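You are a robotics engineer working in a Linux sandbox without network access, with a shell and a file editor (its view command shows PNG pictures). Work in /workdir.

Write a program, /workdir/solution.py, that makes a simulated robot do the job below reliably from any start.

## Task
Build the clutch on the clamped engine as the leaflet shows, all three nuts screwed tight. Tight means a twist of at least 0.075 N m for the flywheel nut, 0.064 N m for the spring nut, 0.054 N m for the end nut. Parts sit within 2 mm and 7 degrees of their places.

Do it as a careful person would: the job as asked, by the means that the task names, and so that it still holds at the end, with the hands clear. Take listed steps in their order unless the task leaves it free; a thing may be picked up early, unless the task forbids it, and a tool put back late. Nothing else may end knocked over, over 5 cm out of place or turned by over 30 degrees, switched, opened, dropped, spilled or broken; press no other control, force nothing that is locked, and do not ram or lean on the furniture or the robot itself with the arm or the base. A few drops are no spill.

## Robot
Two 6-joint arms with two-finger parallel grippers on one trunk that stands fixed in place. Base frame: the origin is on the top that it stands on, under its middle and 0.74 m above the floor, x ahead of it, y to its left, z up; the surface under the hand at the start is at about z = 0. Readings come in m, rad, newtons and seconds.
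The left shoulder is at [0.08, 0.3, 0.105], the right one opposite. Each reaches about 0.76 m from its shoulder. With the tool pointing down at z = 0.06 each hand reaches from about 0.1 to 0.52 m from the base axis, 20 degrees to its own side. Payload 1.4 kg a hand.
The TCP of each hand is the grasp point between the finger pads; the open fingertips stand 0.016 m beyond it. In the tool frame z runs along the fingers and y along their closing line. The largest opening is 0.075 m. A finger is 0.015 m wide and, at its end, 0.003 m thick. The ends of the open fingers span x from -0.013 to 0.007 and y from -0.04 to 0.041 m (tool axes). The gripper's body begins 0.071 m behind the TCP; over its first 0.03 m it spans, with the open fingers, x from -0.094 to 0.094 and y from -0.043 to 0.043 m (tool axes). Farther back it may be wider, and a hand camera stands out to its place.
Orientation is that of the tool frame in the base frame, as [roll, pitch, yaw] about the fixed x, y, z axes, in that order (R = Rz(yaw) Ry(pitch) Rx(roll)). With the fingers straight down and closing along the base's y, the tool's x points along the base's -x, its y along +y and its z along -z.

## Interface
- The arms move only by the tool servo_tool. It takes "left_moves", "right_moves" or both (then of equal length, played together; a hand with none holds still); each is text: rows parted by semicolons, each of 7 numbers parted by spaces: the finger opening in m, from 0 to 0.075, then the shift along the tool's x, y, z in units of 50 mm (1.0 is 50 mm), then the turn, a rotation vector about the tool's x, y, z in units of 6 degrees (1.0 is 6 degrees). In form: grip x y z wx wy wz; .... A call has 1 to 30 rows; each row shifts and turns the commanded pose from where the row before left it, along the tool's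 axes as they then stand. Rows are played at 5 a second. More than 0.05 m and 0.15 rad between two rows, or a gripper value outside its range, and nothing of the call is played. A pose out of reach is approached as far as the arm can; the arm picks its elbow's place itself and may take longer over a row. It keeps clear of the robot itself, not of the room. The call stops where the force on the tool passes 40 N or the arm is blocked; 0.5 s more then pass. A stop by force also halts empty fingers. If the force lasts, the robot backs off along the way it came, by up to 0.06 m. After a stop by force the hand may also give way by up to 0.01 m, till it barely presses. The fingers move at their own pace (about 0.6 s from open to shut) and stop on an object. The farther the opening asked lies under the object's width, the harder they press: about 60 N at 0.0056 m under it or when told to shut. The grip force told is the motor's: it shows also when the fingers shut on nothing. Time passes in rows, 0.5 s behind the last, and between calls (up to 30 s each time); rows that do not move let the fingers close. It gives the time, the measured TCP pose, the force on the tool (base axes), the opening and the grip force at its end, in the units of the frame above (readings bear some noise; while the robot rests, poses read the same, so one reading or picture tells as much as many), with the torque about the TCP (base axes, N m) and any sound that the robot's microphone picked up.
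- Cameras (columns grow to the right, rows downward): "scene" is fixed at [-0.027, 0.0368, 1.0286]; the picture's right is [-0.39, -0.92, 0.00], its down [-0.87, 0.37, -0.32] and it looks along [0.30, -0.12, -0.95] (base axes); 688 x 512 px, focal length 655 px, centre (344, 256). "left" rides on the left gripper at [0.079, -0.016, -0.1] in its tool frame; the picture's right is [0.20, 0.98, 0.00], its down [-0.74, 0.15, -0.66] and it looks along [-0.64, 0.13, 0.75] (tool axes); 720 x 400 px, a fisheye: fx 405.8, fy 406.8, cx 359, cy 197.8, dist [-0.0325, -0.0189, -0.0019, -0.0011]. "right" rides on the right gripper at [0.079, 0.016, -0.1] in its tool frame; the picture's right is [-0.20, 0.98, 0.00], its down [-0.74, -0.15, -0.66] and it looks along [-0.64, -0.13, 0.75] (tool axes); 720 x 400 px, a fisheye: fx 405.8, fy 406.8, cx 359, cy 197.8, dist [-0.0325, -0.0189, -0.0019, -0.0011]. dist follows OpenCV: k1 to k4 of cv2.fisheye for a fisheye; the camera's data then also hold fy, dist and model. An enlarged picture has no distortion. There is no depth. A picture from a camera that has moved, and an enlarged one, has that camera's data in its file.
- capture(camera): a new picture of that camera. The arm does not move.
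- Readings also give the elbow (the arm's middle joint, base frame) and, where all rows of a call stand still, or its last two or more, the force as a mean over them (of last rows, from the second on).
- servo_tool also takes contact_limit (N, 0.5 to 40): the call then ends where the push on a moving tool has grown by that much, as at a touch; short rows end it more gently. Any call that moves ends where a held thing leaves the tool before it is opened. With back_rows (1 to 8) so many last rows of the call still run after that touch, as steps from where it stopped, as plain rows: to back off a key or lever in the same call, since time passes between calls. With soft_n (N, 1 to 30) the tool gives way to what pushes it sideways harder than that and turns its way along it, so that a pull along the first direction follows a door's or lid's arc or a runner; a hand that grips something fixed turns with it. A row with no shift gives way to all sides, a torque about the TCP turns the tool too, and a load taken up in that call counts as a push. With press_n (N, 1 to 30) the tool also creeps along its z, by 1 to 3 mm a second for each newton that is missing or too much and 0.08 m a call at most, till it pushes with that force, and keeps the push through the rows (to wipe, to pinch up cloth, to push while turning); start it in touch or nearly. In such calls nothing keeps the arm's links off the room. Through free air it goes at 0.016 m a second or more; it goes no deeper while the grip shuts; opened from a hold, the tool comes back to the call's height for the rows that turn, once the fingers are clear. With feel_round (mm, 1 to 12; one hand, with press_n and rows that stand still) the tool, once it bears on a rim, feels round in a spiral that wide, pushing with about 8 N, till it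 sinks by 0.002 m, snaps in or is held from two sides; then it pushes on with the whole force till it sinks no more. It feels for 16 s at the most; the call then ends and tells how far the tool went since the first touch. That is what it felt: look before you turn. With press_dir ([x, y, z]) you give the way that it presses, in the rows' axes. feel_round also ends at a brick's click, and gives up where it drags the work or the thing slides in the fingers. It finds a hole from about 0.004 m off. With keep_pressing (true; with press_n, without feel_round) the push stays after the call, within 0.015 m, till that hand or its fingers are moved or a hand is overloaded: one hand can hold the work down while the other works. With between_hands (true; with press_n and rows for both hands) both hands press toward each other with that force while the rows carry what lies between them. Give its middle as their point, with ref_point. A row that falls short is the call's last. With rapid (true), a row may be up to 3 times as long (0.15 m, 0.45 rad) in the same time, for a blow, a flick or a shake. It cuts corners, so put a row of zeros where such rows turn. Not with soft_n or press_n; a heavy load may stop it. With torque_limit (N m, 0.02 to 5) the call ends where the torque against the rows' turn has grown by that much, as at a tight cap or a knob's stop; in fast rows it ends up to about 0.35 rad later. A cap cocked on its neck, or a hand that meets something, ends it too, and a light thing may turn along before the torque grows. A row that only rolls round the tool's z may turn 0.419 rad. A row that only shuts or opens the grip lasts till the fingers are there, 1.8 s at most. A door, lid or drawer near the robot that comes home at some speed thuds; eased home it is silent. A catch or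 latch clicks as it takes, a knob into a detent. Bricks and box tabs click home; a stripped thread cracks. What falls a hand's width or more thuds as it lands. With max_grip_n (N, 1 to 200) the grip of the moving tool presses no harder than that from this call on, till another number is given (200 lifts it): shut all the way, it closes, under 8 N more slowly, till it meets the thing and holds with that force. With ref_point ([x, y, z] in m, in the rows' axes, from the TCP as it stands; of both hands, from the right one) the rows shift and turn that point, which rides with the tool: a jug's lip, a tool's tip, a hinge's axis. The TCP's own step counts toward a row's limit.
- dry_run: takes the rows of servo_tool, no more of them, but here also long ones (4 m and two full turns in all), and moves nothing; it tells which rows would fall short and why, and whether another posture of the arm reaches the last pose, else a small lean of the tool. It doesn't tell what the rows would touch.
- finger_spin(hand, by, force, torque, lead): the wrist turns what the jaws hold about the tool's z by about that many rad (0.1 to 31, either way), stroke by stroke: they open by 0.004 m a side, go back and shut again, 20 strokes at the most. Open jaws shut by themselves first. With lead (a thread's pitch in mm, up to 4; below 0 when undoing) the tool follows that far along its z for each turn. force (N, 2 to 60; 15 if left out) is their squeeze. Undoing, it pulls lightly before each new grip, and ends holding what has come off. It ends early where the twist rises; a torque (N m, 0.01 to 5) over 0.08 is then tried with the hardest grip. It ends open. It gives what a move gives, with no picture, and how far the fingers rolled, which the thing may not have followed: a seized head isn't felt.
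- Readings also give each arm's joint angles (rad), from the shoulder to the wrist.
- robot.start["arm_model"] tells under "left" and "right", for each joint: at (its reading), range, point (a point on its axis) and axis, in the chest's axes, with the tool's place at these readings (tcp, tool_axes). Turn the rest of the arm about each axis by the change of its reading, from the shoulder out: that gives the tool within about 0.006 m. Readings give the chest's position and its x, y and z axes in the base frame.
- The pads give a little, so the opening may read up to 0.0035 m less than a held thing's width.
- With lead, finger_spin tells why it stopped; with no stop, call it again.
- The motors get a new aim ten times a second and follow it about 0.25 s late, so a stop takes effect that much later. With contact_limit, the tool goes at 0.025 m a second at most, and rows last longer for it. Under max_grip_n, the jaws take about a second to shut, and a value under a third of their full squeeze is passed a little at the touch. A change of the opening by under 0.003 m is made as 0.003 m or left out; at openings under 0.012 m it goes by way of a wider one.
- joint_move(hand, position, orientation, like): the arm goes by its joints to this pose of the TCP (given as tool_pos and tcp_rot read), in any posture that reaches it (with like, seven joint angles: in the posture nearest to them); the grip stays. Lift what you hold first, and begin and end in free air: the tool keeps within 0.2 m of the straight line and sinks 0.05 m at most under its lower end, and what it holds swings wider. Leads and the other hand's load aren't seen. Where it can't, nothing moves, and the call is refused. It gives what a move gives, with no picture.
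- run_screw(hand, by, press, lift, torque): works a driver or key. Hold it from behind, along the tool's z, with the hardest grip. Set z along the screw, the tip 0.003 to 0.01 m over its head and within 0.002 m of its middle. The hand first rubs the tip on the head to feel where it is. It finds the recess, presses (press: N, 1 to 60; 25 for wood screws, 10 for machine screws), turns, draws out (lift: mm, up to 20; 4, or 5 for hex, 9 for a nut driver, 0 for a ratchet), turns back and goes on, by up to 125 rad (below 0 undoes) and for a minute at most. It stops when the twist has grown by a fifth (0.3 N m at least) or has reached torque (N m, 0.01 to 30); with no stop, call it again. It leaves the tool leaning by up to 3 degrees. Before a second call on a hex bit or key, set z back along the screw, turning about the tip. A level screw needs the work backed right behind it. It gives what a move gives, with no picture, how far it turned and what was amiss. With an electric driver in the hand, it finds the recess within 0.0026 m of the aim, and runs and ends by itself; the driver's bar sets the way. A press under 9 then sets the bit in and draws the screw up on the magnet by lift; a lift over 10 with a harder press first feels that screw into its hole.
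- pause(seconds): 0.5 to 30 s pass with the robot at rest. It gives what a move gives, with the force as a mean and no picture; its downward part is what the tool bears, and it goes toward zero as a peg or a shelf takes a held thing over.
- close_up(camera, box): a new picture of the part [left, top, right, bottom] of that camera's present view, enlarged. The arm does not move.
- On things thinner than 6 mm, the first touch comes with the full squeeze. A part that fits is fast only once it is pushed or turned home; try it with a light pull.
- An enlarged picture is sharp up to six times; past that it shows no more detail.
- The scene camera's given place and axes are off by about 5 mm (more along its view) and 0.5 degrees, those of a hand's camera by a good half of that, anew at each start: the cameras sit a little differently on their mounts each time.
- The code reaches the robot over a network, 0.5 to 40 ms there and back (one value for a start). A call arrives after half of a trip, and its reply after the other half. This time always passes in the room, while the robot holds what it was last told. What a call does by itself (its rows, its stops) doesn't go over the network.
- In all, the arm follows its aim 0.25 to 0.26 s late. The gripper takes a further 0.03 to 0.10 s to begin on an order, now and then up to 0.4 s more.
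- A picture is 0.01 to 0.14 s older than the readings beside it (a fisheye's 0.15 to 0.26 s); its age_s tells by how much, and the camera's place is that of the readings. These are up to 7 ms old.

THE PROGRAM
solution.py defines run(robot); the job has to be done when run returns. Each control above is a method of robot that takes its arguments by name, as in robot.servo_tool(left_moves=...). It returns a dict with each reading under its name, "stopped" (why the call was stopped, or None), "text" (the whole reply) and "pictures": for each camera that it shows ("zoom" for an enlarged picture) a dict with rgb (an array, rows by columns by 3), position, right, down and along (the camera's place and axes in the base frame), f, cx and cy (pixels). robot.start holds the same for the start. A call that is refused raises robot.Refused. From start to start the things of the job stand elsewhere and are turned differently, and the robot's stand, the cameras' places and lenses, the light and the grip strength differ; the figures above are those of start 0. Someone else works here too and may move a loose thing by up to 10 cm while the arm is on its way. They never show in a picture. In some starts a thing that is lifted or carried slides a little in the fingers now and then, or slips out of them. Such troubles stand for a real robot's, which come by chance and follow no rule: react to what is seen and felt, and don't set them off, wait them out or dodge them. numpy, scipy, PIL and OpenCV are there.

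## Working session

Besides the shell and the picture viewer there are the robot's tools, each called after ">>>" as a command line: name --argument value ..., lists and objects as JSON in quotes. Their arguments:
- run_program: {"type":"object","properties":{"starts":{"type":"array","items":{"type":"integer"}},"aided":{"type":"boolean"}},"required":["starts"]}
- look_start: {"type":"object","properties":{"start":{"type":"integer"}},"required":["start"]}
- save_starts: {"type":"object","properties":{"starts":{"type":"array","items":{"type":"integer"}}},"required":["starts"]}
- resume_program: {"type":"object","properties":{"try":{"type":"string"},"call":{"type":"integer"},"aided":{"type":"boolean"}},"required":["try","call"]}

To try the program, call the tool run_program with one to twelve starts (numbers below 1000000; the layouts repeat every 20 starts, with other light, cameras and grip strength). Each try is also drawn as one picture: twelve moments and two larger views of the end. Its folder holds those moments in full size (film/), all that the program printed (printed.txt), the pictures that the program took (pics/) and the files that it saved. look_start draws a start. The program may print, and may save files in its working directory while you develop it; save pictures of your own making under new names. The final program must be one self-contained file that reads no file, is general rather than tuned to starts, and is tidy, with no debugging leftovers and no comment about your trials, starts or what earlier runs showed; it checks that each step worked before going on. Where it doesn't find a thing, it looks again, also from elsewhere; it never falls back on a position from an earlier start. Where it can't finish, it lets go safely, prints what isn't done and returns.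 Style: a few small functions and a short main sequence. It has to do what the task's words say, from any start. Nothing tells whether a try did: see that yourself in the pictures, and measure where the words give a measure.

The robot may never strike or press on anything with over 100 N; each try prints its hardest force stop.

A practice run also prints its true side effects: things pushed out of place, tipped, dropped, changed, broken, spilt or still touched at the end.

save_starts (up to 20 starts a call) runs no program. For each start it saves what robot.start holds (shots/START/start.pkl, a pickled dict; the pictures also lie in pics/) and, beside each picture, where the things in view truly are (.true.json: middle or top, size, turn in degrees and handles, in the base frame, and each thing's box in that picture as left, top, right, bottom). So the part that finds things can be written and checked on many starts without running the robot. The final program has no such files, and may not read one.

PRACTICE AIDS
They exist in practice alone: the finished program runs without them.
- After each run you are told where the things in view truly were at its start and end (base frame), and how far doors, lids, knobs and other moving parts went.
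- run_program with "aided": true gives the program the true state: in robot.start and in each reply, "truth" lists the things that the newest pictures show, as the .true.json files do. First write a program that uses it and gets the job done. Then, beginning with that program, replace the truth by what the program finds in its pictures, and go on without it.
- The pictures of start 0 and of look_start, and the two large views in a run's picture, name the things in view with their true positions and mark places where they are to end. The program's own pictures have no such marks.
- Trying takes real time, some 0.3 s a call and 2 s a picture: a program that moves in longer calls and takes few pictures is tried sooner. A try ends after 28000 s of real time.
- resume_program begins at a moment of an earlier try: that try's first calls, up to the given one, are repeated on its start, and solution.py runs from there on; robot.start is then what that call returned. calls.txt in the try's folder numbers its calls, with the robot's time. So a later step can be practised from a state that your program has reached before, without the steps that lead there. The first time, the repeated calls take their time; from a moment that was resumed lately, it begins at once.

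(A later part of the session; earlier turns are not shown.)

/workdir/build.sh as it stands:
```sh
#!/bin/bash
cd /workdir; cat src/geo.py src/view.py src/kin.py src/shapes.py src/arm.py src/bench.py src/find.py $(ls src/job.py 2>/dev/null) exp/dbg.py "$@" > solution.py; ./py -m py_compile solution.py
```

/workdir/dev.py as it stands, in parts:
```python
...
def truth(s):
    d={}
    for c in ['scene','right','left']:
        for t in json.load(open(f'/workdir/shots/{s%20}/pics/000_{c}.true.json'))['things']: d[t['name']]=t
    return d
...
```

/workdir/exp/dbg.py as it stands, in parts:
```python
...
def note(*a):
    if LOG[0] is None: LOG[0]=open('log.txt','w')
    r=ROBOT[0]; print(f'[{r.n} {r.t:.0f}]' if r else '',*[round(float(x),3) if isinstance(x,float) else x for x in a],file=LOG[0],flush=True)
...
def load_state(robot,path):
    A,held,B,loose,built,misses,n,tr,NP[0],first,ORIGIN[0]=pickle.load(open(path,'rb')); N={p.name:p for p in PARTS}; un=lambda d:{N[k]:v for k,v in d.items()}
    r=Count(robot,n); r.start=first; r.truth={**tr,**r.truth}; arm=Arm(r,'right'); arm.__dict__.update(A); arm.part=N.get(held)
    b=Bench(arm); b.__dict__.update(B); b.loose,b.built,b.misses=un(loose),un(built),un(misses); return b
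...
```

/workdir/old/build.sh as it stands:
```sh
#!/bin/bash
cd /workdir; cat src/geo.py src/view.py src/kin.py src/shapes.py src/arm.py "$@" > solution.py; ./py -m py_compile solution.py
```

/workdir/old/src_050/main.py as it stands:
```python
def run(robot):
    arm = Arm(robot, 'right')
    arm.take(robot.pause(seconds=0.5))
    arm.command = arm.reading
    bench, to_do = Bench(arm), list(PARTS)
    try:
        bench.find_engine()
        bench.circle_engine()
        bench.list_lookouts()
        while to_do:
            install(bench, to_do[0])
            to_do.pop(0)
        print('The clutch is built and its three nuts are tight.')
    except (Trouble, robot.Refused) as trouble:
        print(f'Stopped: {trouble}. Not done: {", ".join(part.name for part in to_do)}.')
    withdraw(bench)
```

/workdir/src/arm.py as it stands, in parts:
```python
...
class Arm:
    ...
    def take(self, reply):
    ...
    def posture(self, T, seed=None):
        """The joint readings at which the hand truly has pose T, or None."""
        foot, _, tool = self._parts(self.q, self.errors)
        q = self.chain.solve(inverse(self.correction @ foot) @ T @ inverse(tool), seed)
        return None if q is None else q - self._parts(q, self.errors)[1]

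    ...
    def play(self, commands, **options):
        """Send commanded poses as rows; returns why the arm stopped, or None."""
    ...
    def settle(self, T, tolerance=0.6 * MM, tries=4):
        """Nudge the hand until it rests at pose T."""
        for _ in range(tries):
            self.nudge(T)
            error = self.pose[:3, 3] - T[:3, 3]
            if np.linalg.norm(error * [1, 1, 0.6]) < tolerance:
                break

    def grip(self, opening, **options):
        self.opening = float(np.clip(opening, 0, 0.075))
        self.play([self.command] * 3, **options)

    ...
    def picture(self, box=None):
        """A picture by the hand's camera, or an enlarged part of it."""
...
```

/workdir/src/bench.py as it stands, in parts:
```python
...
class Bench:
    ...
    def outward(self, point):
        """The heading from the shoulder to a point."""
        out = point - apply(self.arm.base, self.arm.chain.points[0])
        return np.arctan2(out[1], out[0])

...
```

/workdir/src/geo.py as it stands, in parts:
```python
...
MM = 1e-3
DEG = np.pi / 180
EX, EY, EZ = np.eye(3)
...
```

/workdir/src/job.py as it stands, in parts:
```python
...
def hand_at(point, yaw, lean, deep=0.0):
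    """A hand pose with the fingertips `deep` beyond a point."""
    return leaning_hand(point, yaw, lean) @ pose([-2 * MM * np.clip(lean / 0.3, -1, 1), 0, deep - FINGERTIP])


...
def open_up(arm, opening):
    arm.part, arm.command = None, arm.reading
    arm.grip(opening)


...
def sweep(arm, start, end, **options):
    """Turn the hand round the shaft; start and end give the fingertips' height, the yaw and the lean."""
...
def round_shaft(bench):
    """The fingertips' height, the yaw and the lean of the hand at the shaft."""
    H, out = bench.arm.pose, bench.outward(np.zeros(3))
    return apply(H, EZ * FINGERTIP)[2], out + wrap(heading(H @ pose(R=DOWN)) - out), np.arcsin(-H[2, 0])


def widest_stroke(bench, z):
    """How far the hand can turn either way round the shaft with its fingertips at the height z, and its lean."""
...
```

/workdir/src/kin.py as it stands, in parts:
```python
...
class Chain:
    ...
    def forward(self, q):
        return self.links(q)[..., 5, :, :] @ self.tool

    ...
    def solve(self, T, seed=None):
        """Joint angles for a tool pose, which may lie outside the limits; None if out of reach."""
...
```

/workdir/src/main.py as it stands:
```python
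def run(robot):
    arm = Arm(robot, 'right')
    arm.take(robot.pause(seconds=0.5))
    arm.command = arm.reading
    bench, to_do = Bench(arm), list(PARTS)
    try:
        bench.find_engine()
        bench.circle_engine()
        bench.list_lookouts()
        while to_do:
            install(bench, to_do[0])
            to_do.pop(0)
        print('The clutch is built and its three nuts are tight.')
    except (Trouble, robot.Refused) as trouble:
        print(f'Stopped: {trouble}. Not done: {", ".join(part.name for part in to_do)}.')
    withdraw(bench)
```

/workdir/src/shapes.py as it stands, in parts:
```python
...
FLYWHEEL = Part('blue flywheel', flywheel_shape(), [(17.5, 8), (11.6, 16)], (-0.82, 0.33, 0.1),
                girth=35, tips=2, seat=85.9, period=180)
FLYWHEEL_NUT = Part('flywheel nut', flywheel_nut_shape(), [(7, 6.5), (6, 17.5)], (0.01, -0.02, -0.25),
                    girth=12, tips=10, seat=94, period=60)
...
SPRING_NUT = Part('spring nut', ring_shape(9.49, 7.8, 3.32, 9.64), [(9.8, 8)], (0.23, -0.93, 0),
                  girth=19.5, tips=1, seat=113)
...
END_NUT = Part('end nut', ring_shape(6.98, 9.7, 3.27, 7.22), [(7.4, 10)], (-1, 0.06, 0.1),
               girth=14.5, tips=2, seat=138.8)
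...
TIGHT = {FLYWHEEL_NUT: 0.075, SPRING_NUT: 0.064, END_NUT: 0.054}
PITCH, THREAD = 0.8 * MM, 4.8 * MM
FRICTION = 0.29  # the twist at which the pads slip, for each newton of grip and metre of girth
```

```bash
cd /workdir; cat final.sh; grep -n "def stroke" -A22 src/job.py | cut -c1-220; cat > exp/t1.py <<'E'
def probe(b,part,call_state):
    A=b.arm; r=A.robot; out=b.outward(np.zeros(3)); z=part.seat+part.tips+1*MM; lean=widest_stroke(b,z)[1]
    def tr():
        A.picture(); return ' '.join(f"{p.name[:9]}:{r.truth[p.name]['yaw']}" for p in (FLYWHEEL,FLYWHEEL_NUT,SPRING_NUT,END_NUT) if p.name in r.truth and p in b.built)+f" z{r.truth[part.name]['foot_top_z'][0]}"
    A.correction=np.eye(4); A.grip(part.girth+13*MM); note('BEFORE',tr())
    force=1.5*1.5*TIGHT[part]/(FRICTION*part.girth)
    for way,share,fs in ((-1,0,1),(-1,0,1),(-1,0.6,1),(-1,1.0,1),(-1,1.5,1),(-1,1.5,1),(1,0.5,1),(1,0.75,1),(1,1.0,1),(1,1.25,1),(1,1.5,1),(1,2.0,1.3)):
        start=(z,out,lean); sweep(A,round_shaft(b),start); A.settle(hand_at(EZ*z,out,lean),1*MM,3)
        t0=tr(); A.grip(0,max_grip_n=force*fs); A.grip(0); t1=tr(); q0=A.reply['right_torque'][2]; stop=None
        if share:
            q=A.q; path=[]
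            for k in range(1,31):
                q=A.posture(hand_at(EZ*z,out+way*k*0.8*DEG,lean),q); path.append(A.chain.forward(q))
            stop=A.play(path,torque_limit=max(share*TIGHT[part],0.02))
        y=(round_shaft(b)[1]-out)/DEG; q1=A.reply['right_torque'][2]; t2=tr(); open_up(A,part.girth+13*MM)
        note('PROBE',way,share,stop and stop[:8],'hand',y,'tz',q0,q1,'|',t0,'|',t1,'|',t2,'|',tr())
def run(robot):
    b=load_state(robot,'/workdir/runs/050_start288/state_07.pkl'); A=b.arm; A.take(A.robot.pause(seconds=0.5)); A.command=A.reading
    probe(b,SPRING_NUT,0)
E
./build.sh exp/t1.py
```

```text
#!/bin/bash
cd /workdir; cat src/head.py src/geo.py src/view.py src/kin.py src/shapes.py src/arm.py src/bench.py src/find.py src/job.py src/main.py | grep -v '#dbg' > ${1:-solution.py}; ./py -m py_compile ${1:-solution.py}
496:def stroke(bench, part, z, force, limit):
497-    """Grip a nut with the fingertips at the height z and turn it clockwise.
498-
499-    Returns how far it may have sunk, and whether the twist grew to the limit.
500-    """
501-    arm, out, (span, lean) = bench.arm, bench.outward(np.zeros(3)), widest_stroke(bench, z)
502-    start, sunk = (z, out + span, lean), PITCH * span / np.pi
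503-    sweep(arm, round_shaft(bench), start)
504-    arm.settle(hand_at(EZ * z, out + span, lean), 1 * MM, 3)
505-    at = apply(arm.pose, EZ * FINGERTIP) / MM  #dbg
506-    arm.grip(0, max_grip_n=force)
507-    arm.grip(0)
508-    squeeze = arm.reply['right_finger_force']  #dbg
509-    stop = sweep(arm, start, (z - sunk, out - span, lean), torque_limit=limit)
510-    held = abs(arm.width - part.girth) < 3.5 * MM
511-    note('  stroke', span, lean, round(force), round(limit, 3), stop and stop[11:17], arm.width, squeeze, 'yaw', round((round_shaft(bench)[1] - out) / DEG), at, apply(arm.pose, EZ * FINGERTIP) / MM, round(z / MM, 1),
512-    open_up(arm, part.girth + 13 * MM)
513-    return sunk * held, held and 'torque' in (stop or '')
514-
515-
516-def tighten(bench, part):
517-    """Screw a nut down, stroke by stroke, until the twist has twice grown well over what is asked."""
518-    z, limit, stops, idle = bench.built[part][2, 3], 1.5 * TIGHT[part], 0, 0
```

>>> resume_program --try "050_start288" --call 589 --aided true

```text
start 288: the program ran to its end; ended at 1239 s after 127 calls; force stops 0; side effects: none; picture: runs/053_start288/film.png
truly, at the start (base frame, m): brass collet middle [0.322, 0.139, 0.021], turned -50.0 degrees; blue flywheel middle [0.413, -0.002, 0.008], turned 58.0 degrees; pressure plate middle [0.335, 0.089, 0.019], turned 25.0 degrees; yellow clutch shoe middle [0.207, -0.265, 0.02], turned 49.0 degrees; clutch spring middle [0.449, -0.064, 0.005], turned -55.0 degrees; two-speed clutch bell middle [0.335, -0.006, 0.025], turned 51.0 degrees; large pinion middle [0.304, -0.24, 0.021], turned 149.0 degrees; small pinion middle [0.432, 0.114, 0.021], turned 175.0 degrees; flywheel nut middle [0.291, -0.173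, 0.007], turned -161.0 degrees; spring nut middle [0.255, -0.252, 0.021], turned -76.0 degrees; end nut middle [0.37, 0.152, 0.022], turned -75.0 degrees; short coil spring middle [0.379, 0.288, 0.032], turned 120.0 degrees; long coil spring middle [0.427, 0.288, 0.034], turned -20.0 degrees; short coil spring middle [0.331, 0.288, 0.032], turned 50.0 degrees; thin spring collar middle [0.379, 0.338, 0.013], turned -90.0 degrees; thick spring collar middle [0.427, 0.338, 0.016], turned -90.0 degrees
truly, at the end (base frame, m): brass collet middle [0.335, -0.08, 0.088], turned -72.0 degrees; blue flywheel middle [0.334, -0.08, 0.094], turned 68.0 degrees; pressure plate middle [0.335, -0.08, 0.095], turned 69.0 degrees; yellow clutch shoe middle [0.335, -0.08, 0.099], turned 68.0 degrees; clutch spring middle [0.335, -0.081, 0.107], turned -61.0 degrees; two-speed clutch bell middle [0.335, -0.006, 0.025], turned 51.0 degrees; large pinion middle [0.304, -0.24, 0.021], turned 149.0 degrees; small pinion middle [0.432, 0.114, 0.021], turned 175.0 degrees; spring nut middle [0.335, -0.08, 0.118], turned -5.0 degrees; end nut middle [0.37, 0.152, 0.022], turned -75.0 degrees; short coil spring middle [0.379, 0.288, 0.032], turned 120.0 degrees; long coil spring middle [0.427, 0.288, 0.034], turned -20.0 degrees; short coil spring middle [0.331, 0.288, 0.032], turned 50.0 degrees; thick spring collar middle [0.427, 0.338, 0.016], turned -90.0 degrees; thin spring collar middle [0.379, 0.338, 0.013], turned -90.0 degrees; spring board middle [0.355, 0.338, 0.011], turned -90.0 degrees
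```

```bash
cd /workdir; ./final.sh; md5sum solution.py old/final_v1.py; ls runs | tail -2; grep -E "BEFORE|PROBE" runs/053_start288/log.txt | cut -c1-330
```

```text
085205050c3c85eab7d2bc93f9c5b4b8  solution.py
085205050c3c85eab7d2bc93f9c5b4b8  old/final_v1.py
052_start579
053_start288
[592 1107] BEFORE blue flyw:68.0 flywheel :-35.0 spring nu:-47.0 z0.113
[603 1117] PROBE -1 0 None hand -0.129 tz 0.0 0.0 | blue flyw:68.0 flywheel :-35.0 spring nu:-47.0 z0.113 | blue flyw:68.0 flywheel :-35.0 spring nu:-47.0 z0.113 | blue flyw:68.0 flywheel :-35.0 spring nu:-47.0 z0.113 | blue flyw:68.0 flywheel :-35.0 spring nu:-47.0 z0.113
[612 1124] PROBE -1 0 None hand -0.014 tz 0.0 0.0 | blue flyw:68.0 flywheel :-35.0 spring nu:-47.0 z0.113 | blue flyw:68.0 flywheel :-35.0 spring nu:-47.0 z0.113 | blue flyw:68.0 flywheel :-35.0 spring nu:-47.0 z0.113 | blue flyw:68.0 flywheel :-35.0 spring nu:-47.0 z0.113
[622 1131] PROBE -1 0.6 stopped  hand -0.472 tz 0.03 -0.05 | blue flyw:68.0 flywheel :-35.0 spring nu:-47.0 z0.113 | blue flyw:68.0 flywheel :-35.0 spring nu:-47.0 z0.113 | blue flyw:68.0 flywheel :-35.0 spring nu:-47.0 z0.113 | blue flyw:68.0 flywheel :-35.0 spring nu:-47.0 z0.113
[633 1144] PROBE -1 1.0 stopped  hand -5.514 tz -0.02 -0.03 | blue flyw:68.0 flywheel :-35.0 spring nu:-47.0 z0.113 | blue flyw:68.0 flywheel :-35.0 spring nu:-47.0 z0.113 | blue flyw:68.0 flywheel :-35.0 spring nu:-47.0 z0.113 | blue flyw:68.0 flywheel :-35.0 spring nu:-47.0 z0.113
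[643 1156] PROBE -1 1.5 stopped  hand -9.523 tz 0.01 -0.02 | blue flyw:68.0 flywheel :-35.0 spring nu:-47.0 z0.113 | blue flyw:68.0 flywheel :-35.0 spring nu:-47.0 z0.113 | blue flyw:68.0 flywheel :-35.0 spring nu:-48.0 z0.113 | blue flyw:68.0 flywheel :-35.0 spring nu:-48.0 z0.113
[654 1170] PROBE -1 1.5 stopped  hand -9.352 tz -0.05 -0.04 | blue flyw:68.0 flywheel :-35.0 spring nu:-48.0 z0.113 | blue flyw:68.0 flywheel :-35.0 spring nu:-48.0 z0.113 | blue flyw:68.0 flywheel :-35.0 spring nu:-49.0 z0.113 | blue flyw:68.0 flywheel :-35.0 spring nu:-49.0 z0.113
[665 1179] PROBE 1 0.5 stopped  hand 0.502 tz -0.01 0.01 | blue flyw:68.0 flywheel :-35.0 spring nu:-49.0 z0.113 | blue flyw:68.0 flywheel :-35.0 spring nu:-49.0 z0.113 | blue flyw:68.0 flywheel :-35.0 spring nu:-48.0 z0.113 | blue flyw:68.0 flywheel :-35.0 spring nu:-48.0 z0.113
[675 1187] PROBE 1 0.75 stopped  hand 0.387 tz 0.0 0.02 | blue flyw:68.0 flywheel :-35.0 spring nu:-48.0 z0.113 | blue flyw:68.0 flywheel :-35.0 spring nu:-48.0 z0.113 | blue flyw:68.0 flywheel :-35.0 spring nu:-48.0 z0.113 | blue flyw:68.0 flywheel :-35.0 spring nu:-48.0 z0.113
[685 1195] PROBE 1 1.0 stopped  hand 1.19 tz -0.04 -0.04 | blue flyw:68.0 flywheel :-35.0 spring nu:-48.0 z0.113 | blue flyw:68.0 flywheel :-35.0 spring nu:-48.0 z0.113 | blue flyw:68.0 flywheel :-35.0 spring nu:-47.0 z0.113 | blue flyw:68.0 flywheel :-35.0 spring nu:-47.0 z0.113
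[695 1202] PROBE 1 1.25 stopped  hand 0.387 tz 0.02 0.05 | blue flyw:68.0 flywheel :-35.0 spring nu:-47.0 z0.113 | blue flyw:68.0 flywheel :-35.0 spring nu:-47.0 z0.113 | blue flyw:68.0 flywheel :-35.0 spring nu:-47.0 z0.113 | blue flyw:68.0 flywheel :-35.0 spring nu:-47.0 z0.113
[705 1219] PROBE 1 1.5 None hand 23.189 tz -0.03 -0.03 | blue flyw:68.0 flywheel :-35.0 spring nu:-47.0 z0.113 | blue flyw:68.0 flywheel :-35.0 spring nu:-47.0 z0.113 | blue flyw:68.0 flywheel :-35.0 spring nu:-27.0 z0.113 | blue flyw:68.0 flywheel :-35.0 spring nu:-27.0 z0.113
[716 1239] PROBE 1 2.0 None hand 23.185 tz -0.01 -0.04 | blue flyw:68.0 flywheel :-35.0 spring nu:-27.0 z0.113 | blue flyw:68.0 flywheel :-35.0 spring nu:-27.0 z0.113 | blue flyw:68.0 flywheel :-35.0 spring nu:-5.0 z0.114 | blue flyw:68.0 flywheel :-35.0 spring nu:-5.0 z0.114
```

```bash
cd /workdir; for f in $(grep -l "TEST" runs/*/log.txt | head -4); do echo "## $f"; grep -E "stroke|TEST|empty" $f | grep -B2 -A5 TEST | cut -c1-60,100-200 | sed 's/\[ .*\]//' | head -30; done; for f in runs/01[6-9]_start0 runs/02[0-2]_start0; do grep -H " lag " $f/*.txt | cut -c1-220; done
```

```text
## runs/029_start0/log.txt
[277 631]   stroke 48 0.112 row 9  0.011 43.0 yaw 41 tz -0.1
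[283 640]   stroke 48 0.112 row 3  0.011 41.6 yaw 87 tz -0.1
[284 642] TEST
[289 650]   stroke 48 0.146 row 6  0.011 41.5 yaw 67 tz -0.1
[295 669]   stroke 48 0.18 None 0.011 42.2 yaw -96 tz 0.21 < about the tool's z of: [0.349, -3.84]
[301 693]   stroke 48 0.225 None 0.011 41.9 yaw -96 tz 0.16 n about the tool's z of: [0.349, -3.84]
[307 706]   stroke 63 0.18 row 3  0.011 59.8 yaw 85 tz -0.11
[313 714]   stroke 63 0.225 row 6  0.011 60.3 yaw 68 tz -0.1
--
[538 1232]   stroke 25 0.096 row 9  0.019 23.2 yaw 47 tz -0.
[544 1241]   stroke 25 0.096 row 3  0.019 22.2 yaw 94 tz -0.
[545 1242] TEST
[550 1249]   stroke 25 0.125 row 3  0.019 22.4 yaw 92 tz -0.
[556 1257]   stroke 25 0.154 row 3  0.019 23.6 yaw 90 tz -0.
[562 1275]   stroke 25 0.192 None 0.019 22.6 yaw -96 tz 0.19rn about the tool's z of: [0.349, -3.84]
[568 1288]   stroke 33 0.154 row 3  0.019 29.1 yaw 88 tz -0.
[574 1296]   stroke 33 0.192 row 3  0.019 29.6 yaw 89 tz -0.
--
[782 1724]   stroke 29 0.081 row 8  0.014 24.6 yaw 48 tz -0.
[788 1733]   stroke 29 0.081 row 3  0.014 24.4 yaw 92 tz -0.
[789 1735] TEST
[794 1748]   stroke 29 0.105 row 23 0.014 24.0 yaw -50 tz -0
[800 1770]   stroke 29 0.13 None 0.014 24.2 yaw -96 tz 0.21 rn about the tool's z of: [0.349, -3.84]
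[806 1794]   stroke 29 0.162 None 0.014 24.3 yaw -96 tz 0.18urn about the tool's z of: [0.349, -3.84]
[812 1807]   stroke 38 0.13 row 3  0.014 36.2 yaw 88 tz -0.1
[818 1815]   stroke 38 0.162 row 3  0.014 34.8 yaw 82 tz -0.
## runs/029_start12/log.txt
[243 538]   stroke 48 0.112 row 7  0.011 40.4 yaw 60 tz -0.0
[249 546]   stroke 48 0.112 row 2  0.011 46.7 yaw 95 tz -0.1
[250 547] TEST
[255 553]   stroke 48 0.146 row 3  0.011 44.7 yaw 90 tz -0.1
[261 571]   stroke 48 0.18 None 0.011 39.6 yaw -96 tz 0.17 < about the tool's z of: [0.524, -3.84]
[267 594]   stroke 48 0.225 None 0.011 45.7 yaw -96 tz 0.19 n about the tool's z of: [0.524, -3.84]
[273 607]   stroke 63 0.18 row 3  0.011 56.5 yaw 94 tz -0.15
[279 616]   stroke 63 0.225 row 9  0.011 55.9 yaw 54 tz -0.1
--
[514 1137]   stroke 25 0.096 row 7  0.019 21.9 yaw 56 tz -0.
[520 1145]   stroke 25 0.096 row 2  0.019 22.1 yaw 95 tz -0.
[521 1147] TEST
[526 1153]   stroke 25 0.125 row 3  0.019 22.3 yaw 86 tz -0.
[532 1162]   stroke 25 0.154 row 4  0.019 22.5 yaw 81 tz -0.
[538 1180]   stroke 25 0.192 None 0.019 21.6 yaw -96 tz 0.14rn about the tool's z of: [0.524, -3.84]
[544 1193]   stroke 33 0.154 row 3  0.019 32.8 yaw 94 tz -0.
[550 1201]   stroke 33 0.192 row 3  0.019 32.3 yaw 85 tz -0.
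--
[862 1802]   stroke 29 0.081 row 6  0.014 27.0 yaw 61 tz -0.
[868 1810]   stroke 29 0.081 row 3  0.014 27.0 yaw 94 tz -0.
[869 1811] TEST
[874 1818]   stroke 29 0.105 row 3  0.014 27.6 yaw 90 tz -0.
[880 1828]   stroke 29 0.13 row 8  0.014 27.4 yaw 53 tz -0.0
[886 1848]   stroke 29 0.162 None 0.014 26.6 yaw -96 tz 0.12urn about the tool's z of: [0.349, -3.84]
[892 1862]   stroke 38 0.13 row 3  0.014 33.7 yaw 91 tz -0.1
[898 1872]   stroke 38 0.162 row 9  0.014 34.1 yaw 52 tz -0.
## runs/029_start15/log.txt
[283 615]   stroke 48 0.112 row 8  0.011 45.8 yaw 53 tz -0.1
[289 624]   stroke 48 0.112 row 3  0.011 42.0 yaw 94 tz -0.1
[290 625] TEST
[295 633]   stroke 48 0.146 row 8  0.011 42.1 yaw 55 tz -0.1
[301 653]   stroke 48 0.18 None 0.011 40.1 yaw -96 tz 0.09 < about the tool's z of: [0.349, -3.84]
[307 677]   stroke 48 0.225 None 0.011 43.0 yaw -96 tz 0.16 n about the tool's z of: [0.349, -3.84]
[313 689]   stroke 63 0.18 row 3  0.011 60.2 yaw 94 tz -0.12
[319 698]   stroke 63 0.225 row 8  0.011 59.3 yaw 54 tz -0.1
--
[585 1255]   stroke 39 0.096 row 16 0.019 35.1 yaw -4 tz -0.
[591 1265]   stroke 39 0.096 row 3  0.018 35.3 yaw 92 tz -0.
[592 1267] TEST
[597 1273]   stroke 39 0.125 row 3  0.018 34.9 yaw 93 tz -0.
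[603 1280]   stroke 39 0.154 row 3  0.018 35.3 yaw 91 tz -0.
[609 1288]   stroke 39 0.192 row 3  0.018 34.8 yaw 90 tz -0.
[615 1295]   stroke 50 0.154 row 3  0.018 47.4 yaw 93 tz -0.
[621 1302]   stroke 50 0.192 row 3  0.018 47.8 yaw 92 tz -0.
## runs/029_start9/log.txt
[341 743]   stroke 48 0.112 row 10 0.011 41.8 yaw 37 tz -0.0
[347 752]   stroke 48 0.112 row 3  0.011 41.4 yaw 90 tz -0.1
[348 753] TEST
[353 771]   stroke 48 0.146 None 0.011 42.3 yaw -96 tz 0.12  about the tool's z of: [0.349, -3.84]
[359 795]   stroke 48 0.18 None 0.011 41.9 yaw -96 tz 0.13 <about the tool's z of: [0.349, -3.84]
[365 818]   stroke 48 0.225 None 0.011 46.8 yaw -96 tz 0.14  about the tool's z of: [0.349, -3.84]
[371 831]   stroke 63 0.18 row 3  0.011 58.9 yaw 94 tz -0.17
[377 841]   stroke 63 0.225 row 8  0.011 59.4 yaw 54 tz -0.1
--
[612 1358]   stroke 25 0.096 row 9  0.019 22.6 yaw 42 tz -0.
[618 1368]   stroke 25 0.096 row 3  0.019 22.0 yaw 88 tz -0.
[619 1369] TEST
[624 1376]   stroke 25 0.125 row 3  0.019 22.2 yaw 86 tz -0.
[630 1385]   stroke 25 0.154 row 7  0.019 20.7 yaw 67 tz -0.
[636 1405]   stroke 25 0.192 None 0.019 21.3 yaw -96 tz 0.2 n about the tool's z of: [0.349, -3.84]
[642 1418]   stroke 33 0.154 row 3  0.019 28.7 yaw 86 tz -0.
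[648 1427]   stroke 33 0.192 row 4  0.019 29.5 yaw 80 tz -0.
--
[856 1830]   stroke 29 0.081 row 8  0.014 28.9 yaw 48 tz -0.
[862 1838]   stroke 29 0.081 row 2  0.014 28.3 yaw 94 tz -0.
[863 1840] TEST
[868 1848]   stroke 29 0.105 row 8  0.014 29.3 yaw 55 tz -0.
[874 1868]   stroke 29 0.13 None 0.014 28.8 yaw -96 tz 0.14 rn about the tool's z of: [0.349, -3.84]
[880 1892]   stroke 29 0.162 None 0.014 28.8 yaw -96 tz 0.15urn about the tool's z of: [0.349, -3.84]
[886 1906]   stroke 38 0.13 row 3  0.014 35.5 yaw 92 tz -0.1
[892 1916]   stroke 38 0.162 row 7  0.014 35.8 yaw 54 tz -0.
runs/017_start0/log.txt:0 0.0 0.0302 tz [0.04 0.07 0.09 0.03 0.03 0.06 0.05 0.01] 0.045 lag 0.3 -75.0 [0.113, 0.121] -112.0
runs/017_start0/log.txt:5 7.4 0.0194 tz [0.11 0.1  0.12 0.09 0.13 0.07 0.14 0.14] 0.115 lag 0.89 -75.0 [0.113, 0.121] -112.0
runs/017_start0/log.txt:10 6.9 0.0194 tz [0.04 0.13 0.09 0.1  0.13 0.09 0.08 0.16] 0.108 lag 1.07 -75.0 [0.113, 0.121] -112.0
runs/017_start0/log.txt:15 16.5 0.019 tz [0.14 0.15 0.11 0.14 0.13 0.14 0.12 0.15] 0.132 lag 1.04 -75.0 [0.113, 0.121] -112.0
runs/017_start0/log.txt:25 21.1 0.0189 tz [0.19 0.17 0.21 0.19 0.23 0.13 0.18 0.12] 0.177 lag 1.36 -75.0 [0.113, 0.121] -112.0
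runs/017_start0/log.txt:40 35.8 0.0189 tz [0.24 0.19 0.22 0.17 0.26 0.27 0.22 0.32] 0.243 lag 1.88 -75.0 [0.113, 0.121] -112.0
runs/017_start0/log.txt:60 59.8 0.0186 tz [0.3  0.25 0.41 0.41 0.37 0.46 0.25 0.36] 0.377 lag 2.66 -75.0 [0.113, 0.121] -112.0
runs/017_start0/log.txt:200 59.8 0.0186 tz [0.4  0.24 0.42 0.39 0.4  0.46 0.13 0.37] 0.362 lag 2.81 -75.0 [0.113, 0.121] -112.0
runs/020_start0/log.txt:0 None 0.0107 lag -0.64 tz 0.07 [] | fit 0.54 [-0.15 -0.06 99.  ] -39.0 [0.099, 0.117] fly -112.0
runs/020_start0/log.txt:1 None 0.0107 lag -0.26 tz 0.04 [] | fit 0.81 [-0.4   1.45 98.51] 128.0 [0.098, 0.116] fly -112.0
runs/020_start0/log.txt:2 None 0.0109 lag -0.77 tz 0.09 [] | fit 0.82 [-1.05  0.88 97.56] -66.0 [0.098, 0.116] fly -112.0
runs/020_start0/log.txt:3 None 0.0107 lag -0.82 tz 0.09 [] | fit 0.86 [-1.18  1.94 97.3 ] 101.0 [0.097, 0.115] fly -112.0
runs/020_start0/log.txt:4 None 0.0107 lag -0.31 tz 0.09 [] | fit 0.79 [-0.88  1.63 97.34] -94.0 [0.097, 0.115] fly -112.0
runs/020_start0/log.txt:5 None 0.0108 lag -0.71 tz 0.09 [] | fit 0.83 [-1.1   1.21 96.53] 74.0 [0.097, 0.115] fly -112.0
runs/020_start0/log.txt:6 None 0.0108 lag -0.32 tz 0.06 [] | fit 0.78 [-0.95  1.26 96.21] -121.0 [0.096, 0.114] fly -112.0
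runs/020_start0/log.txt:7 None 0.0107 lag -0.42 tz 0.03 [] | fit 0.81 [-0.92  1.59 95.1 ] 45.0 [0.096, 0.114] fly -112.0
runs/020_start0/log.txt:8 None 0.0108 lag -0.66 tz 0.1 [] | fit 0.82 [-0.89  1.29 94.86] -146.0 [0.095, 0.113] fly -112.0
runs/020_start0/log.txt:9 None 0.0108 lag -0.61 tz 0.04 [] | fit 0.7 [-1.27  1.54 95.15] 18.0 [0.095, 0.113] fly -112.0
runs/020_start0/log.txt:10 None 0.0107 lag -0.55 tz 0.06 [] | fit 0.79 [-1.38  2.02 93.92] -175.0 [0.094, 0.112] fly -112.0
runs/020_start0/log.txt:11 None 0.0107 lag -1.05 tz 0.19 [] | fit 0.57 [-1.16  2.39 94.27] 150.0 [0.094, 0.112] fly -112.0
runs/020_start0/log.txt:12 None 0.0107 lag -1.34 tz 0.19 [] | fit 0.56 [-1.01  1.86 93.98] 150.0 [0.094, 0.112] fly -112.0
runs/021_start0/log.txt:0 None 0.0187 lag -0.67 tz 0.08 [] | fit 0.71 [ -1.48   1.62 116.95] 91.0 [0.118, 0.126] fly -112.0
runs/021_start0/log.txt:1 None 0.0189 lag -0.57 tz 0.04 [] | fit 0.68 [ -0.5    2.08 117.2 ] -101.0 [0.117, 0.125] fly -112.0
runs/021_start0/log.txt:2 None 0.0189 lag -0.56 tz 0.09 [] | fit 0.69 [ -1.1    1.34 116.57] 64.0 [0.117, 0.125] fly -112.0
runs/021_start0/log.txt:3 None 0.0186 lag -0.62 tz 0.05 [] | fit 0.73 [  0.38   0.62 115.82] -129.0 [0.117, 0.125] fly -112.0
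runs/021_start0/log.txt:4 None 0.0187 lag -0.78 tz 0.08 [] | fit 0.7 [ -0.66   1.42 115.92] 38.0 [0.116, 0.124] fly -112.0
runs/021_start0/log.txt:5 None 0.0189 lag -0.44 tz 0.08 [] | fit 0.67 [ -0.79   1.33 115.14] -157.0 [0.116, 0.124] fly -112.0
runs/021_start0/log.txt:6 None 0.0187 lag -0.62 tz 0.08 [] | fit 0.68 [ -0.6    1.17 114.95] 10.0 [0.115, 0.123] fly -112.0
runs/021_start0/log.txt:7 None 0.0186 lag -0.68 tz 0.04 [] | fit 0.71 [ -0.6    0.69 114.55] 176.0 [0.115, 0.123] fly -112.0
runs/021_start0/log.txt:8 None 0.0189 lag -0.86 tz 0.09 [] | fit 0.69 [ -0.92   0.51 114.33] -17.0 [0.114, 0.122] fly -112.0
runs/021_start0/log.txt:9 None 0.0187 lag -0.55 tz 0.06 [] | fit 0.69 [ -0.71   1.34 113.64] 148.0 [0.114, 0.122] fly -112.0
runs/021_start0/log.txt:10 None 0.0186 lag -0.56 tz 0.08 [] | fit 0.69 [ -0.61   1.41 113.69] -46.0 [0.113, 0.121] fly -112.0
runs/021_start0/log.txt:11 None 0.0189 lag -1.75 tz 0.25 [] | fit 0.74 [  0.14   0.15 113.22] -75.0 [0.113, 0.121] fly -112.0
runs/021_start0/log.txt:12 None 0.0187 lag -1.71 tz 0.29 [] | fit 0.72 [ -0.76   1.14 113.23] -75.0 [0.113, 0.121] fly -112.0
runs/022_start0/log.txt:0 None 0.0189 lag -0.28 tz 0.07 [] | fit 0.7 [ -0.76   1.77 117.56] 92.0 [0.118, 0.126] fly -113.0
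runs/022_start0/log.txt:1 None 0.0189 lag -0.86 tz 0.0 [] | fit 0.67 [ -0.98   1.42 116.98] -100.0 [0.117, 0.125] fly -113.0
runs/022_start0/log.txt:2 None 0.0189 lag -0.81 tz 0.09 [] | fit 0.67 [ -0.46   1.56 116.68] 64.0 [0.117, 0.125] fly -113.0
runs/022_start0/log.txt:3 None 0.0187 lag -0.69 tz 0.07 [] | fit 0.7 [ -1.07   1.23 116.79] -129.0 [0.117, 0.125] fly -113.0
runs/022_start0/log.txt:4 None 0.0187 lag -0.44 tz 0.05 [] | fit 0.69 [ -1.06   1.07 116.14] 38.0 [0.116, 0.124] fly -113.0
runs/022_start0/log.txt:5 None 0.019 lag -0.46 tz 0.09 [] | fit 0.66 [ -0.77   1.31 114.8 ] -156.0 [0.116, 0.124] fly -113.0
runs/022_start0/log.txt:6 None 0.0189 lag -0.69 tz 0.08 [] | fit 0.69 [ -0.8    1.35 114.4 ] 11.0 [0.115, 0.123] fly -113.0
runs/022_start0/log.txt:7 None 0.0187 lag -0.86 tz 0.03 [] | fit 0.76 [ -0.99   1.79 114.34] 177.0 [0.115, 0.123] fly -113.0
runs/022_start0/log.txt:8 None 0.0189 lag -0.86 tz 0.06 [] | fit 0.73 [ -1.26   1.77 113.93] -14.0 [0.114, 0.122] fly -113.0
runs/022_start0/log.txt:9 None 0.0189 lag -0.69 tz 0.09 [] | fit 0.67 [ -0.39   1.89 113.89] 151.0 [0.114, 0.122] fly -113.0
runs/022_start0/log.txt:10 None 0.0189 lag -0.74 tz 0.06 [] | fit 0.73 [ -1.06   1.75 113.15] -43.0 [0.114, 0.122] fly -113.0
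runs/022_start0/log.txt:11 None 0.0189 lag -1.37 tz 0.27 [] | fit 0.73 [ -1.2    1.85 113.1 ] -75.0 [0.113, 0.121] fly -113.0
runs/022_start0/log.txt:12 None 0.0189 lag -1.66 tz 0.26 [] | fit 0.72 [ -1.14   1.34 113.2 ] -75.0 [0.113, 0.121] fly -113.0
runs/022_start0/log.txt:0 None 0.0137 lag -0.71 tz 0.07 [] | fit 0.79 [ -0.91   1.96 141.65] 47.0 [0.143, 0.153] fly -113.0
runs/022_start0/log.txt:1 None 0.0138 lag -0.59 tz 0.08 [] | fit 0.79 [ -1.05   2.26 141.41] -144.0 [0.143, 0.153] fly -113.0
runs/022_start0/log.txt:2 None 0.0139 lag -0.47 tz 0.08 [] | fit 0.81 [ -1.12   1.88 140.92] 21.0 [0.142, 0.152] fly -113.0
runs/022_start0/log.txt:3 None 0.0137 lag -0.6 tz 0.08 [] | fit 0.75 [ -1.36   2.4  140.6 ] -170.0 [0.142, 0.152] fly -113.0
runs/022_start0/log.txt:4 None 0.0137 lag -0.59 tz 0.01 [] | fit 0.79 [ -2.3    1.97 140.9 ] -5.0 [0.141, 0.151] fly -113.0
runs/022_start0/log.txt:5 None 0.0139 lag -0.41 tz 0.08 [] | fit 0.74 [ -1.04   2.11 139.71] 163.0 [0.141, 0.151] fly -113.0
runs/022_start0/log.txt:6 None 0.0137 lag -0.32 tz 0.07 [] | fit 0.78 [ -0.92   1.53 139.04] -31.0 [0.141, 0.151] fly -113.0
runs/022_start0/log.txt:7 None 0.0137 lag -0.42 tz 0.09 [] | fit 0.75 [ -2.     1.85 138.41] 135.0 [0.14, 0.15] fly -113.0
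runs/022_start0/log.txt:8 None 0.0138 lag -0.71 tz 0.07 [] | fit 0.76 [ -1.35   1.92 138.59] -55.0 [0.14, 0.15] fly -113.0
runs/022_start0/log.txt:9 None 0.0139 lag -0.7 tz 0.08 [] | fit 0.76 [ -1.88   0.9  137.89] 109.0 [0.139, 0.149] fly -113.0
runs/022_start0/log.txt:10 None 0.0137 lag -0.48 tz 0.06 [] | fit 0.74 [ -0.83   2.39 137.78] -84.0 [0.139, 0.149] fly -113.0
runs/022_start0/log.txt:11 None 0.0137 lag -1.61 tz 0.18 [] | fit 0.8 [ -1.23   2.52 137.54] -120.0 [0.139, 0.149] fly -113.0
runs/022_start0/log.txt:12 None 0.0137 lag -1.77 tz 0.24 [] | fit 0.8 [ -1.4    2.18 137.52] -120.0 [0.139, 0.149] fly -113.0
```

```bash
cd /workdir; sed -n 570,590p runs/050_start288/calls.txt | cut -c1-200; grep -n "STOP" runs/050_start288/log.txt | sed -n 1,12p | cut -c1-60; grep "STOP.*torque" runs/050_start288/log.txt | head -1
```

```text
570 1070.5 s servo_tool
571 1072.7 s servo_tool
572 1078.8 s servo_tool
573 1080.3 s servo_tool
574 1081.9 s servo_tool
575 1083.4 s servo_tool
576 1085.3 s servo_tool
577 1086.4 s servo_tool
578 1090.0 s servo_tool
579 1091.3 s servo_tool
580 1093.0 s servo_tool
581 1094.6 s servo_tool
582 1096.1 s servo_tool
583 1098.0 s servo_tool
584 1099.1 s servo_tool
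585 1100.0 s servo_tool
586 1101.3 s servo_tool
587 1104.9 s servo_tool
588 1104.9 s close_up
589 1105.1 s close_up
590 1106.6 s servo_tool
131:[276 572]   STOP stopped in row 5 (right hand): the torq
133:[283 581]   STOP stopped in row 3 (right hand): the torq
261:[578 1090]   STOP stopped in row 8 (right hand): the tor
263:[585 1100]   STOP stopped in row 2 (right hand): the tor
354:[828 1537]   STOP stopped in row 19 (right hand): the to
356:[835 1550]   STOP stopped in row 3 (right hand): the tor
[276 572]   STOP stopped in row 5 (right hand): the torque grew by the amount asked; the commanded pose is now the measured one right joints allow a turn about the tool's z of: [3.316, -0.873] | head pan, tilt: [-0.113, 1.033] | stopped in row 5 (right hand): the torque grew by the amount asked; the commanded pose is now the measured one
```

```bash
cd /workdir; cat > exp/t2.py <<'E'
def curve(b,part,plan):
    A=b.arm; r=A.robot; out=b.outward(np.zeros(3)); z=part.seat+part.tips+1*MM; lean=widest_stroke(b,z)[1]
    A.correction=np.eye(4); A.grip(part.girth+13*MM); A.picture(); note('LEFT AT',part.name,r.truth[part.name]['yaw'])
    sweep(A,round_shaft(b),(z,out,lean)); A.settle(hand_at(EZ*z,out,lean),1*MM,3)
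    A.grip(0,max_grip_n=60); A.grip(0); A.command=A.reading; C=A.command; a=0; note('GRIPPED',r.truth[part.name]['yaw'],'lean',lean)
    for step,n in plan:
        rows=[]
        for k in range(n):
            a+=step; q=A.posture(hand_at(EZ*z,out+a*DEG,lean),A.q); A.play([A.chain.forward(q)])
            lag=(q-A.q)[5]/DEG; rows.append(f"{r.truth[part.name]['yaw']:.0f}:{abs(lag):.2f}")
            if 'crack' in A.reply['text']: note('CRACK')
            if abs(lag)>2.2: break
        note('CURVE',step,' '.join(rows))
    open_up(A,part.girth+13*MM); A.picture(); note('END',r.truth[part.name]['yaw'])
def run(robot):
    b=load_state(robot,'/workdir/runs/050_start288/state_07.pkl'); A=b.arm; A.take(A.robot.pause(seconds=0.5)); A.command=A.reading
    curve(b,SPRING_NUT,[(1,10),(3,10),(-1.5,50),(1,25)])
E
./build.sh exp/t2.py
```

```text
(no output)
```

>>> resume_program --try "050_start288" --call 589 --aided true

```text
start 288: the program ran to its end; ended at 1175 s after 93 calls; force stops 0; side effects: none; picture: runs/054_start288/film.png
truly, at the start (base frame, m): brass collet middle [0.322, 0.139, 0.021], turned -50.0 degrees; blue flywheel middle [0.413, -0.002, 0.008], turned 58.0 degrees; pressure plate middle [0.335, 0.089, 0.019], turned 25.0 degrees; yellow clutch shoe middle [0.207, -0.265, 0.02], turned 49.0 degrees; clutch spring middle [0.449, -0.064, 0.005], turned -55.0 degrees; two-speed clutch bell middle [0.335, -0.006, 0.025], turned 51.0 degrees; large pinion middle [0.304, -0.24, 0.021], turned 149.0 degrees; small pinion middle [0.432, 0.114, 0.021], turned 175.0 degrees; flywheel nut middle [0.291, -0.173, 0.007], turned -161.0 degrees; spring nut middle [0.255, -0.252, 0.021], turned -76.0 degrees; end nut middle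 [0.37, 0.152, 0.022], turned -75.0 degrees; short coil spring middle [0.379, 0.288, 0.032], turned 120.0 degrees; long coil spring middle [0.427, 0.288, 0.034], turned -20.0 degrees; short coil spring middle [0.331, 0.288, 0.032], turned 50.0 degrees; thin spring collar middle [0.379, 0.338, 0.013], turned -90.0 degrees; thick spring collar middle [0.427, 0.338, 0.016], turned -90.0 degrees
truly, at the end (base frame, m): blue flywheel middle [0.334, -0.08, 0.094], turned 68.0 degrees; pressure plate middle [0.335, -0.08, 0.095], turned 69.0 degrees; yellow clutch shoe middle [0.335, -0.08, 0.099], turned 68.0 degrees; clutch spring middle [0.335, -0.081, 0.107], turned -61.0 degrees; two-speed clutch bell middle [0.335, -0.006, 0.025], turned 51.0 degrees; large pinion middle [0.304, -0.24, 0.021], turned 149.0 degrees; small pinion middle [0.432, 0.114, 0.021], turned 175.0 degrees; spring nut middle [0.335, -0.08, 0.117], turned -33.0 degrees; end nut middle [0.37, 0.152, 0.022], turned -75.0 degrees; short coil spring middle [0.379, 0.288, 0.032], turned 120.0 degrees; long coil spring middle [0.427, 0.288, 0.034], turned -20.0 degrees; short coil spring middle [0.331, 0.288, 0.032], turned 50.0 degrees; thin spring collar middle [0.379, 0.338, 0.013], turned -90.0 degrees; thick spring collar middle [0.427, 0.338, 0.016], turned -90.0 degrees; spring board middle [0.355, 0.338, 0.011], turned -90.0 degrees; thin spring collar middle [0.331, 0.338, 0.013], turned -90.0 degrees
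```

```bash
cd /workdir; ./final.sh; grep -E "LEFT|GRIPPED|CURVE|CRACK|END" runs/054_start288/log.txt | cut -c1-900
```

```text
[592 1107] LEFT AT spring nut -47.0
[597 1113] GRIPPED -47.0 lean 0
[607 1121] CURVE 1 -47:0.77 -47:1.12 -46:1.33 -45:1.24 -44:1.26 -43:1.29 -42:1.36 -41:1.33 -39:1.01 -39:1.13
[617 1128] CURVE 3 -35:1.01 -32:0.95 -29:0.88 -26:0.75 -23:0.72 -20:0.55 -17:0.45 -14:0.53 -11:0.57 -8:0.69
[655 1155] CURVE -1.5 -8:0.46 -9:0.58 -10:0.65 -11:0.63 -13:0.89 -14:0.65 -16:0.49 -17:0.69 -19:0.71 -20:0.49 -21:0.50 -22:0.53 -24:0.51 -25:0.59 -26:0.71 -28:0.58 -29:0.64 -30:0.61 -31:0.91 -33:0.74 -34:0.84 -35:1.09 -36:1.09 -38:1.08 -39:0.88 -40:0.95 -42:0.81 -43:1.03 -44:1.00 -45:1.11 -47:1.03 -48:1.12 -49:1.27 -51:0.89 -52:1.16 -52:1.75 -52:2.08 -52:2.49
[680 1173] CURVE 1 -52:1.58 -52:0.72 -52:0.02 -52:0.68 -52:1.10 -51:1.23 -50:1.09 -49:0.94 -49:1.09 -48:1.25 -47:1.11 -46:1.12 -45:0.85 -44:1.14 -43:0.97 -42:1.12 -41:0.92 -40:0.96 -39:1.04 -38:0.80 -37:0.80 -36:0.71 -35:0.61 -34:0.84 -33:0.70
[682 1175] END -33.0
```

```bash
cd /workdir; sed -n 496,532p src/job.py | cut -c1-200; cp -r src old/src_v1; cat > exp/t3.py <<'E'
def run(robot):
    b=load_state(robot,'/workdir/runs/050_start288/state_07.pkl'); A=b.arm; r=A.robot; A.take(r.pause(seconds=0.5)); A.command=A.reading
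    part=SPRING_NUT; out=b.outward(np.zeros(3)); z=part.seat+part.tips+1*MM; A.correction=np.eye(4); A.grip(part.girth+13*MM)
    y=lambda: r.truth[part.name]['yaw']
    for k,(span,force,opt) in enumerate([(1.7,25,dict(torque_limit=0.096))]*5+[(0.35,34,{})]+[(1.7,25,dict(torque_limit=0.096))]*3+[(0.35,34,{}),(0.35,34,{}),(0.35,60,{})]):
        start=(z,out+span,0); sweep(A,round_shaft(b),start); A.settle(hand_at(EZ*z,out+span,0),1*MM,3); ys=[y()]
        A.grip(0,max_grip_n=force); A.grip(0); ys.append(y()); h0=round_shaft(b)[1]
        stop=sweep(A,start,(z-PITCH*span/np.pi,out-span,0),**opt); ys.append(y()); h=(round_shaft(b)[1]-h0)/DEG; lag=(A.chain.solve(A.command,A.q)-A.q)[5]/DEG; tz=A.reply['right_torque'][2]
        open_up(A,part.girth+13*MM); ys.append(y())
        note('TRY',span,force,stop and stop[11:17],'hand',round(h,1),'lag',round(lag,2),tz,'open/gripped/turned/released',ys)
E
./build.sh exp/t3.py
```

```text
def stroke(bench, part, z, force, limit):
    """Grip a nut with the fingertips at the height z and turn it clockwise.

    Returns how far it may have sunk, and whether the twist grew to the limit.
    """
    arm, out, (span, lean) = bench.arm, bench.outward(np.zeros(3)), widest_stroke(bench, z)
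    start, sunk = (z, out + span, lean), PITCH * span / np.pi
    sweep(arm, round_shaft(bench), start)
    arm.settle(hand_at(EZ * z, out + span, lean), 1 * MM, 3)
    at = apply(arm.pose, EZ * FINGERTIP) / MM  #dbg
    arm.grip(0, max_grip_n=force)
    arm.grip(0)
    squeeze = arm.reply['right_finger_force']  #dbg
    stop = sweep(arm, start, (z - sunk, out - span, lean), torque_limit=limit)
    held = abs(arm.width - part.girth) < 3.5 * MM
    note('  stroke', span, lean, round(force), round(limit, 3), stop and stop[11:17], arm.width, squeeze, 'yaw', round((round_shaft(bench)[1] - out) / DEG), at, apply(arm.pose, EZ * FINGERTIP) / MM, r
    open_up(arm, part.girth + 13 * MM)
    return sunk * held, held and 'torque' in (stop or '')


def tighten(bench, part):
    """Screw a nut down, stroke by stroke, until the twist has twice grown well over what is asked."""
    z, limit, stops, idle = bench.built[part][2, 3], 1.5 * TIGHT[part], 0, 0
    while stops < 2 and idle < 10:
        force = 1.5 * limit / (FRICTION * part.girth) * min(1.15 ** idle, 1.6)
        sunk, stopped = stroke(bench, part, z + part.tips + 1 * MM, force, limit)
        z, stops = max(z - sunk, part.seat), (stops + 1) * stopped
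        idle += (z == part.seat or not sunk) and not stopped
    face_shaft(bench, z + part.tips + 1 * MM)
    if not measure_on_shaft(bench, part) or bench.built[part][2, 3] > part.seat + 2.2 * MM or stops < 2:
        raise Trouble(f'the {part.name} is not tight yet')


def leave_shaft(bench):
    """Open the fingers wide and rise over the shaft's tip."""
    arm = bench.arm
    arm.grip(0.055)
```

>>> resume_program --try "050_start288" --call 589 --aided true

```text
start 288: the program ran to its end; ended at 1226 s after 82 calls; force stops 0; side effects: none; picture: runs/055_start288/film.png
truly, at the start (base frame, m): brass collet middle [0.322, 0.139, 0.021], turned -50.0 degrees; blue flywheel middle [0.413, -0.002, 0.008], turned 58.0 degrees; pressure plate middle [0.335, 0.089, 0.019], turned 25.0 degrees; yellow clutch shoe middle [0.207, -0.265, 0.02], turned 49.0 degrees; clutch spring middle [0.449, -0.064, 0.005], turned -55.0 degrees; two-speed clutch bell middle [0.335, -0.006, 0.025], turned 51.0 degrees; large pinion middle [0.304, -0.24, 0.021], turned 149.0 degrees; small pinion middle [0.432, 0.114, 0.021], turned 175.0 degrees; flywheel nut middle [0.291, -0.173, 0.007], turned -161.0 degrees; spring nut middle [0.255, -0.252, 0.021], turned -76.0 degrees; end nut middle [0.37, 0.152, 0.022], turned -75.0 degrees; short coil spring middle [0.379, 0.288, 0.032], turned 120.0 degrees; long coil spring middle [0.427, 0.288, 0.034], turned -20.0 degrees; short coil spring middle [0.331, 0.288, 0.032], turned 50.0 degrees; thin spring collar middle [0.379, 0.338, 0.013], turned -90.0 degrees; thick spring collar middle [0.427, 0.338, 0.016], turned -90.0 degrees
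truly, at the end (base frame, m): blue flywheel middle [0.334, -0.08, 0.094], turned 68.0 degrees; pressure plate middle [0.335, -0.08, 0.095], turned 69.0 degrees; yellow clutch shoe middle [0.335, -0.08, 0.099], turned 68.0 degrees; clutch spring middle [0.335, -0.081, 0.107], turned -61.0 degrees; two-speed clutch bell middle [0.335, -0.006, 0.025], turned 51.0 degrees; large pinion middle [0.304, -0.24, 0.021], turned 149.0 degrees; small pinion middle [0.432, 0.114, 0.021], turned 175.0 degrees; spring nut middle [0.335, -0.08, 0.117], turned -52.0 degrees; end nut middle [0.37, 0.152, 0.022], turned -75.0 degrees; short coil spring middle [0.379, 0.288, 0.032], turned 120.0 degrees; long coil spring middle [0.427, 0.288, 0.034], turned -20.0 degrees; short coil spring middle [0.331, 0.288, 0.032], turned 50.0 degrees; thick spring collar middle [0.427, 0.338, 0.016], turned -90.0 degrees; thin spring collar middle [0.379, 0.338, 0.013], turned -90.0 degrees; spring board middle [0.355, 0.338, 0.011], turned -90.0 degrees; thin spring collar middle [0.331, 0.338, 0.013], turned -90.0 degrees
```

```bash
cd /workdir; ./final.sh; grep -E "TRY" runs/055_start288/log.txt | cut -c1-200
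```

```text
[599 1121] TRY 1.7 25 row 3  hand -8.5 lag 0.0 -0.12 open/gripped/turned/released [-47.0, -47.0, -48.0, -48.0]
[606 1130] TRY 1.7 25 row 3  hand -7.5 lag 0.0 -0.13 open/gripped/turned/released [-48.0, -48.0, -47.0, -47.0]
[613 1140] TRY 1.7 25 row 5  hand -24.6 lag 0.0 -0.16 open/gripped/turned/released [-47.0, -47.0, -52.0, -52.0]
[619 1149] TRY 1.7 25 row 2  hand -3.1 lag 0.0 -0.15 open/gripped/turned/released [-52.0, -52.0, -46.0, -47.0]
[626 1158] TRY 1.7 25 row 3  hand -8.7 lag 0.0 -0.14 open/gripped/turned/released [-47.0, -47.0, -48.0, -48.0]
[632 1168] TRY 0.35 34 None hand -39.1 lag 1.73 0.24 open/gripped/turned/released [-48.0, -48.0, -52.0, -52.0]
[639 1181] TRY 1.7 25 row 3  hand -2.8 lag 0.0 -0.15 open/gripped/turned/released [-52.0, -52.0, -47.0, -47.0]
[645 1188] TRY 1.7 25 row 3  hand -7.3 lag 0.0 -0.18 open/gripped/turned/released [-47.0, -47.0, -48.0, -48.0]
[651 1195] TRY 1.7 25 row 3  hand -6.2 lag 0.0 -0.15 open/gripped/turned/released [-48.0, -48.0, -48.0, -48.0]
[658 1207] TRY 0.35 34 None hand -38.3 lag 1.75 0.27 open/gripped/turned/released [-48.0, -48.0, -52.0, -52.0]
[664 1216] TRY 0.35 34 None hand -36.1 lag 1.53 0.27 open/gripped/turned/released [-52.0, -52.0, -52.0, -52.0]
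[671 1226] TRY 0.35 60 None hand -36.7 lag 2.92 0.37 open/gripped/turned/released [-52.0, -52.0, -52.0, -52.0]
```

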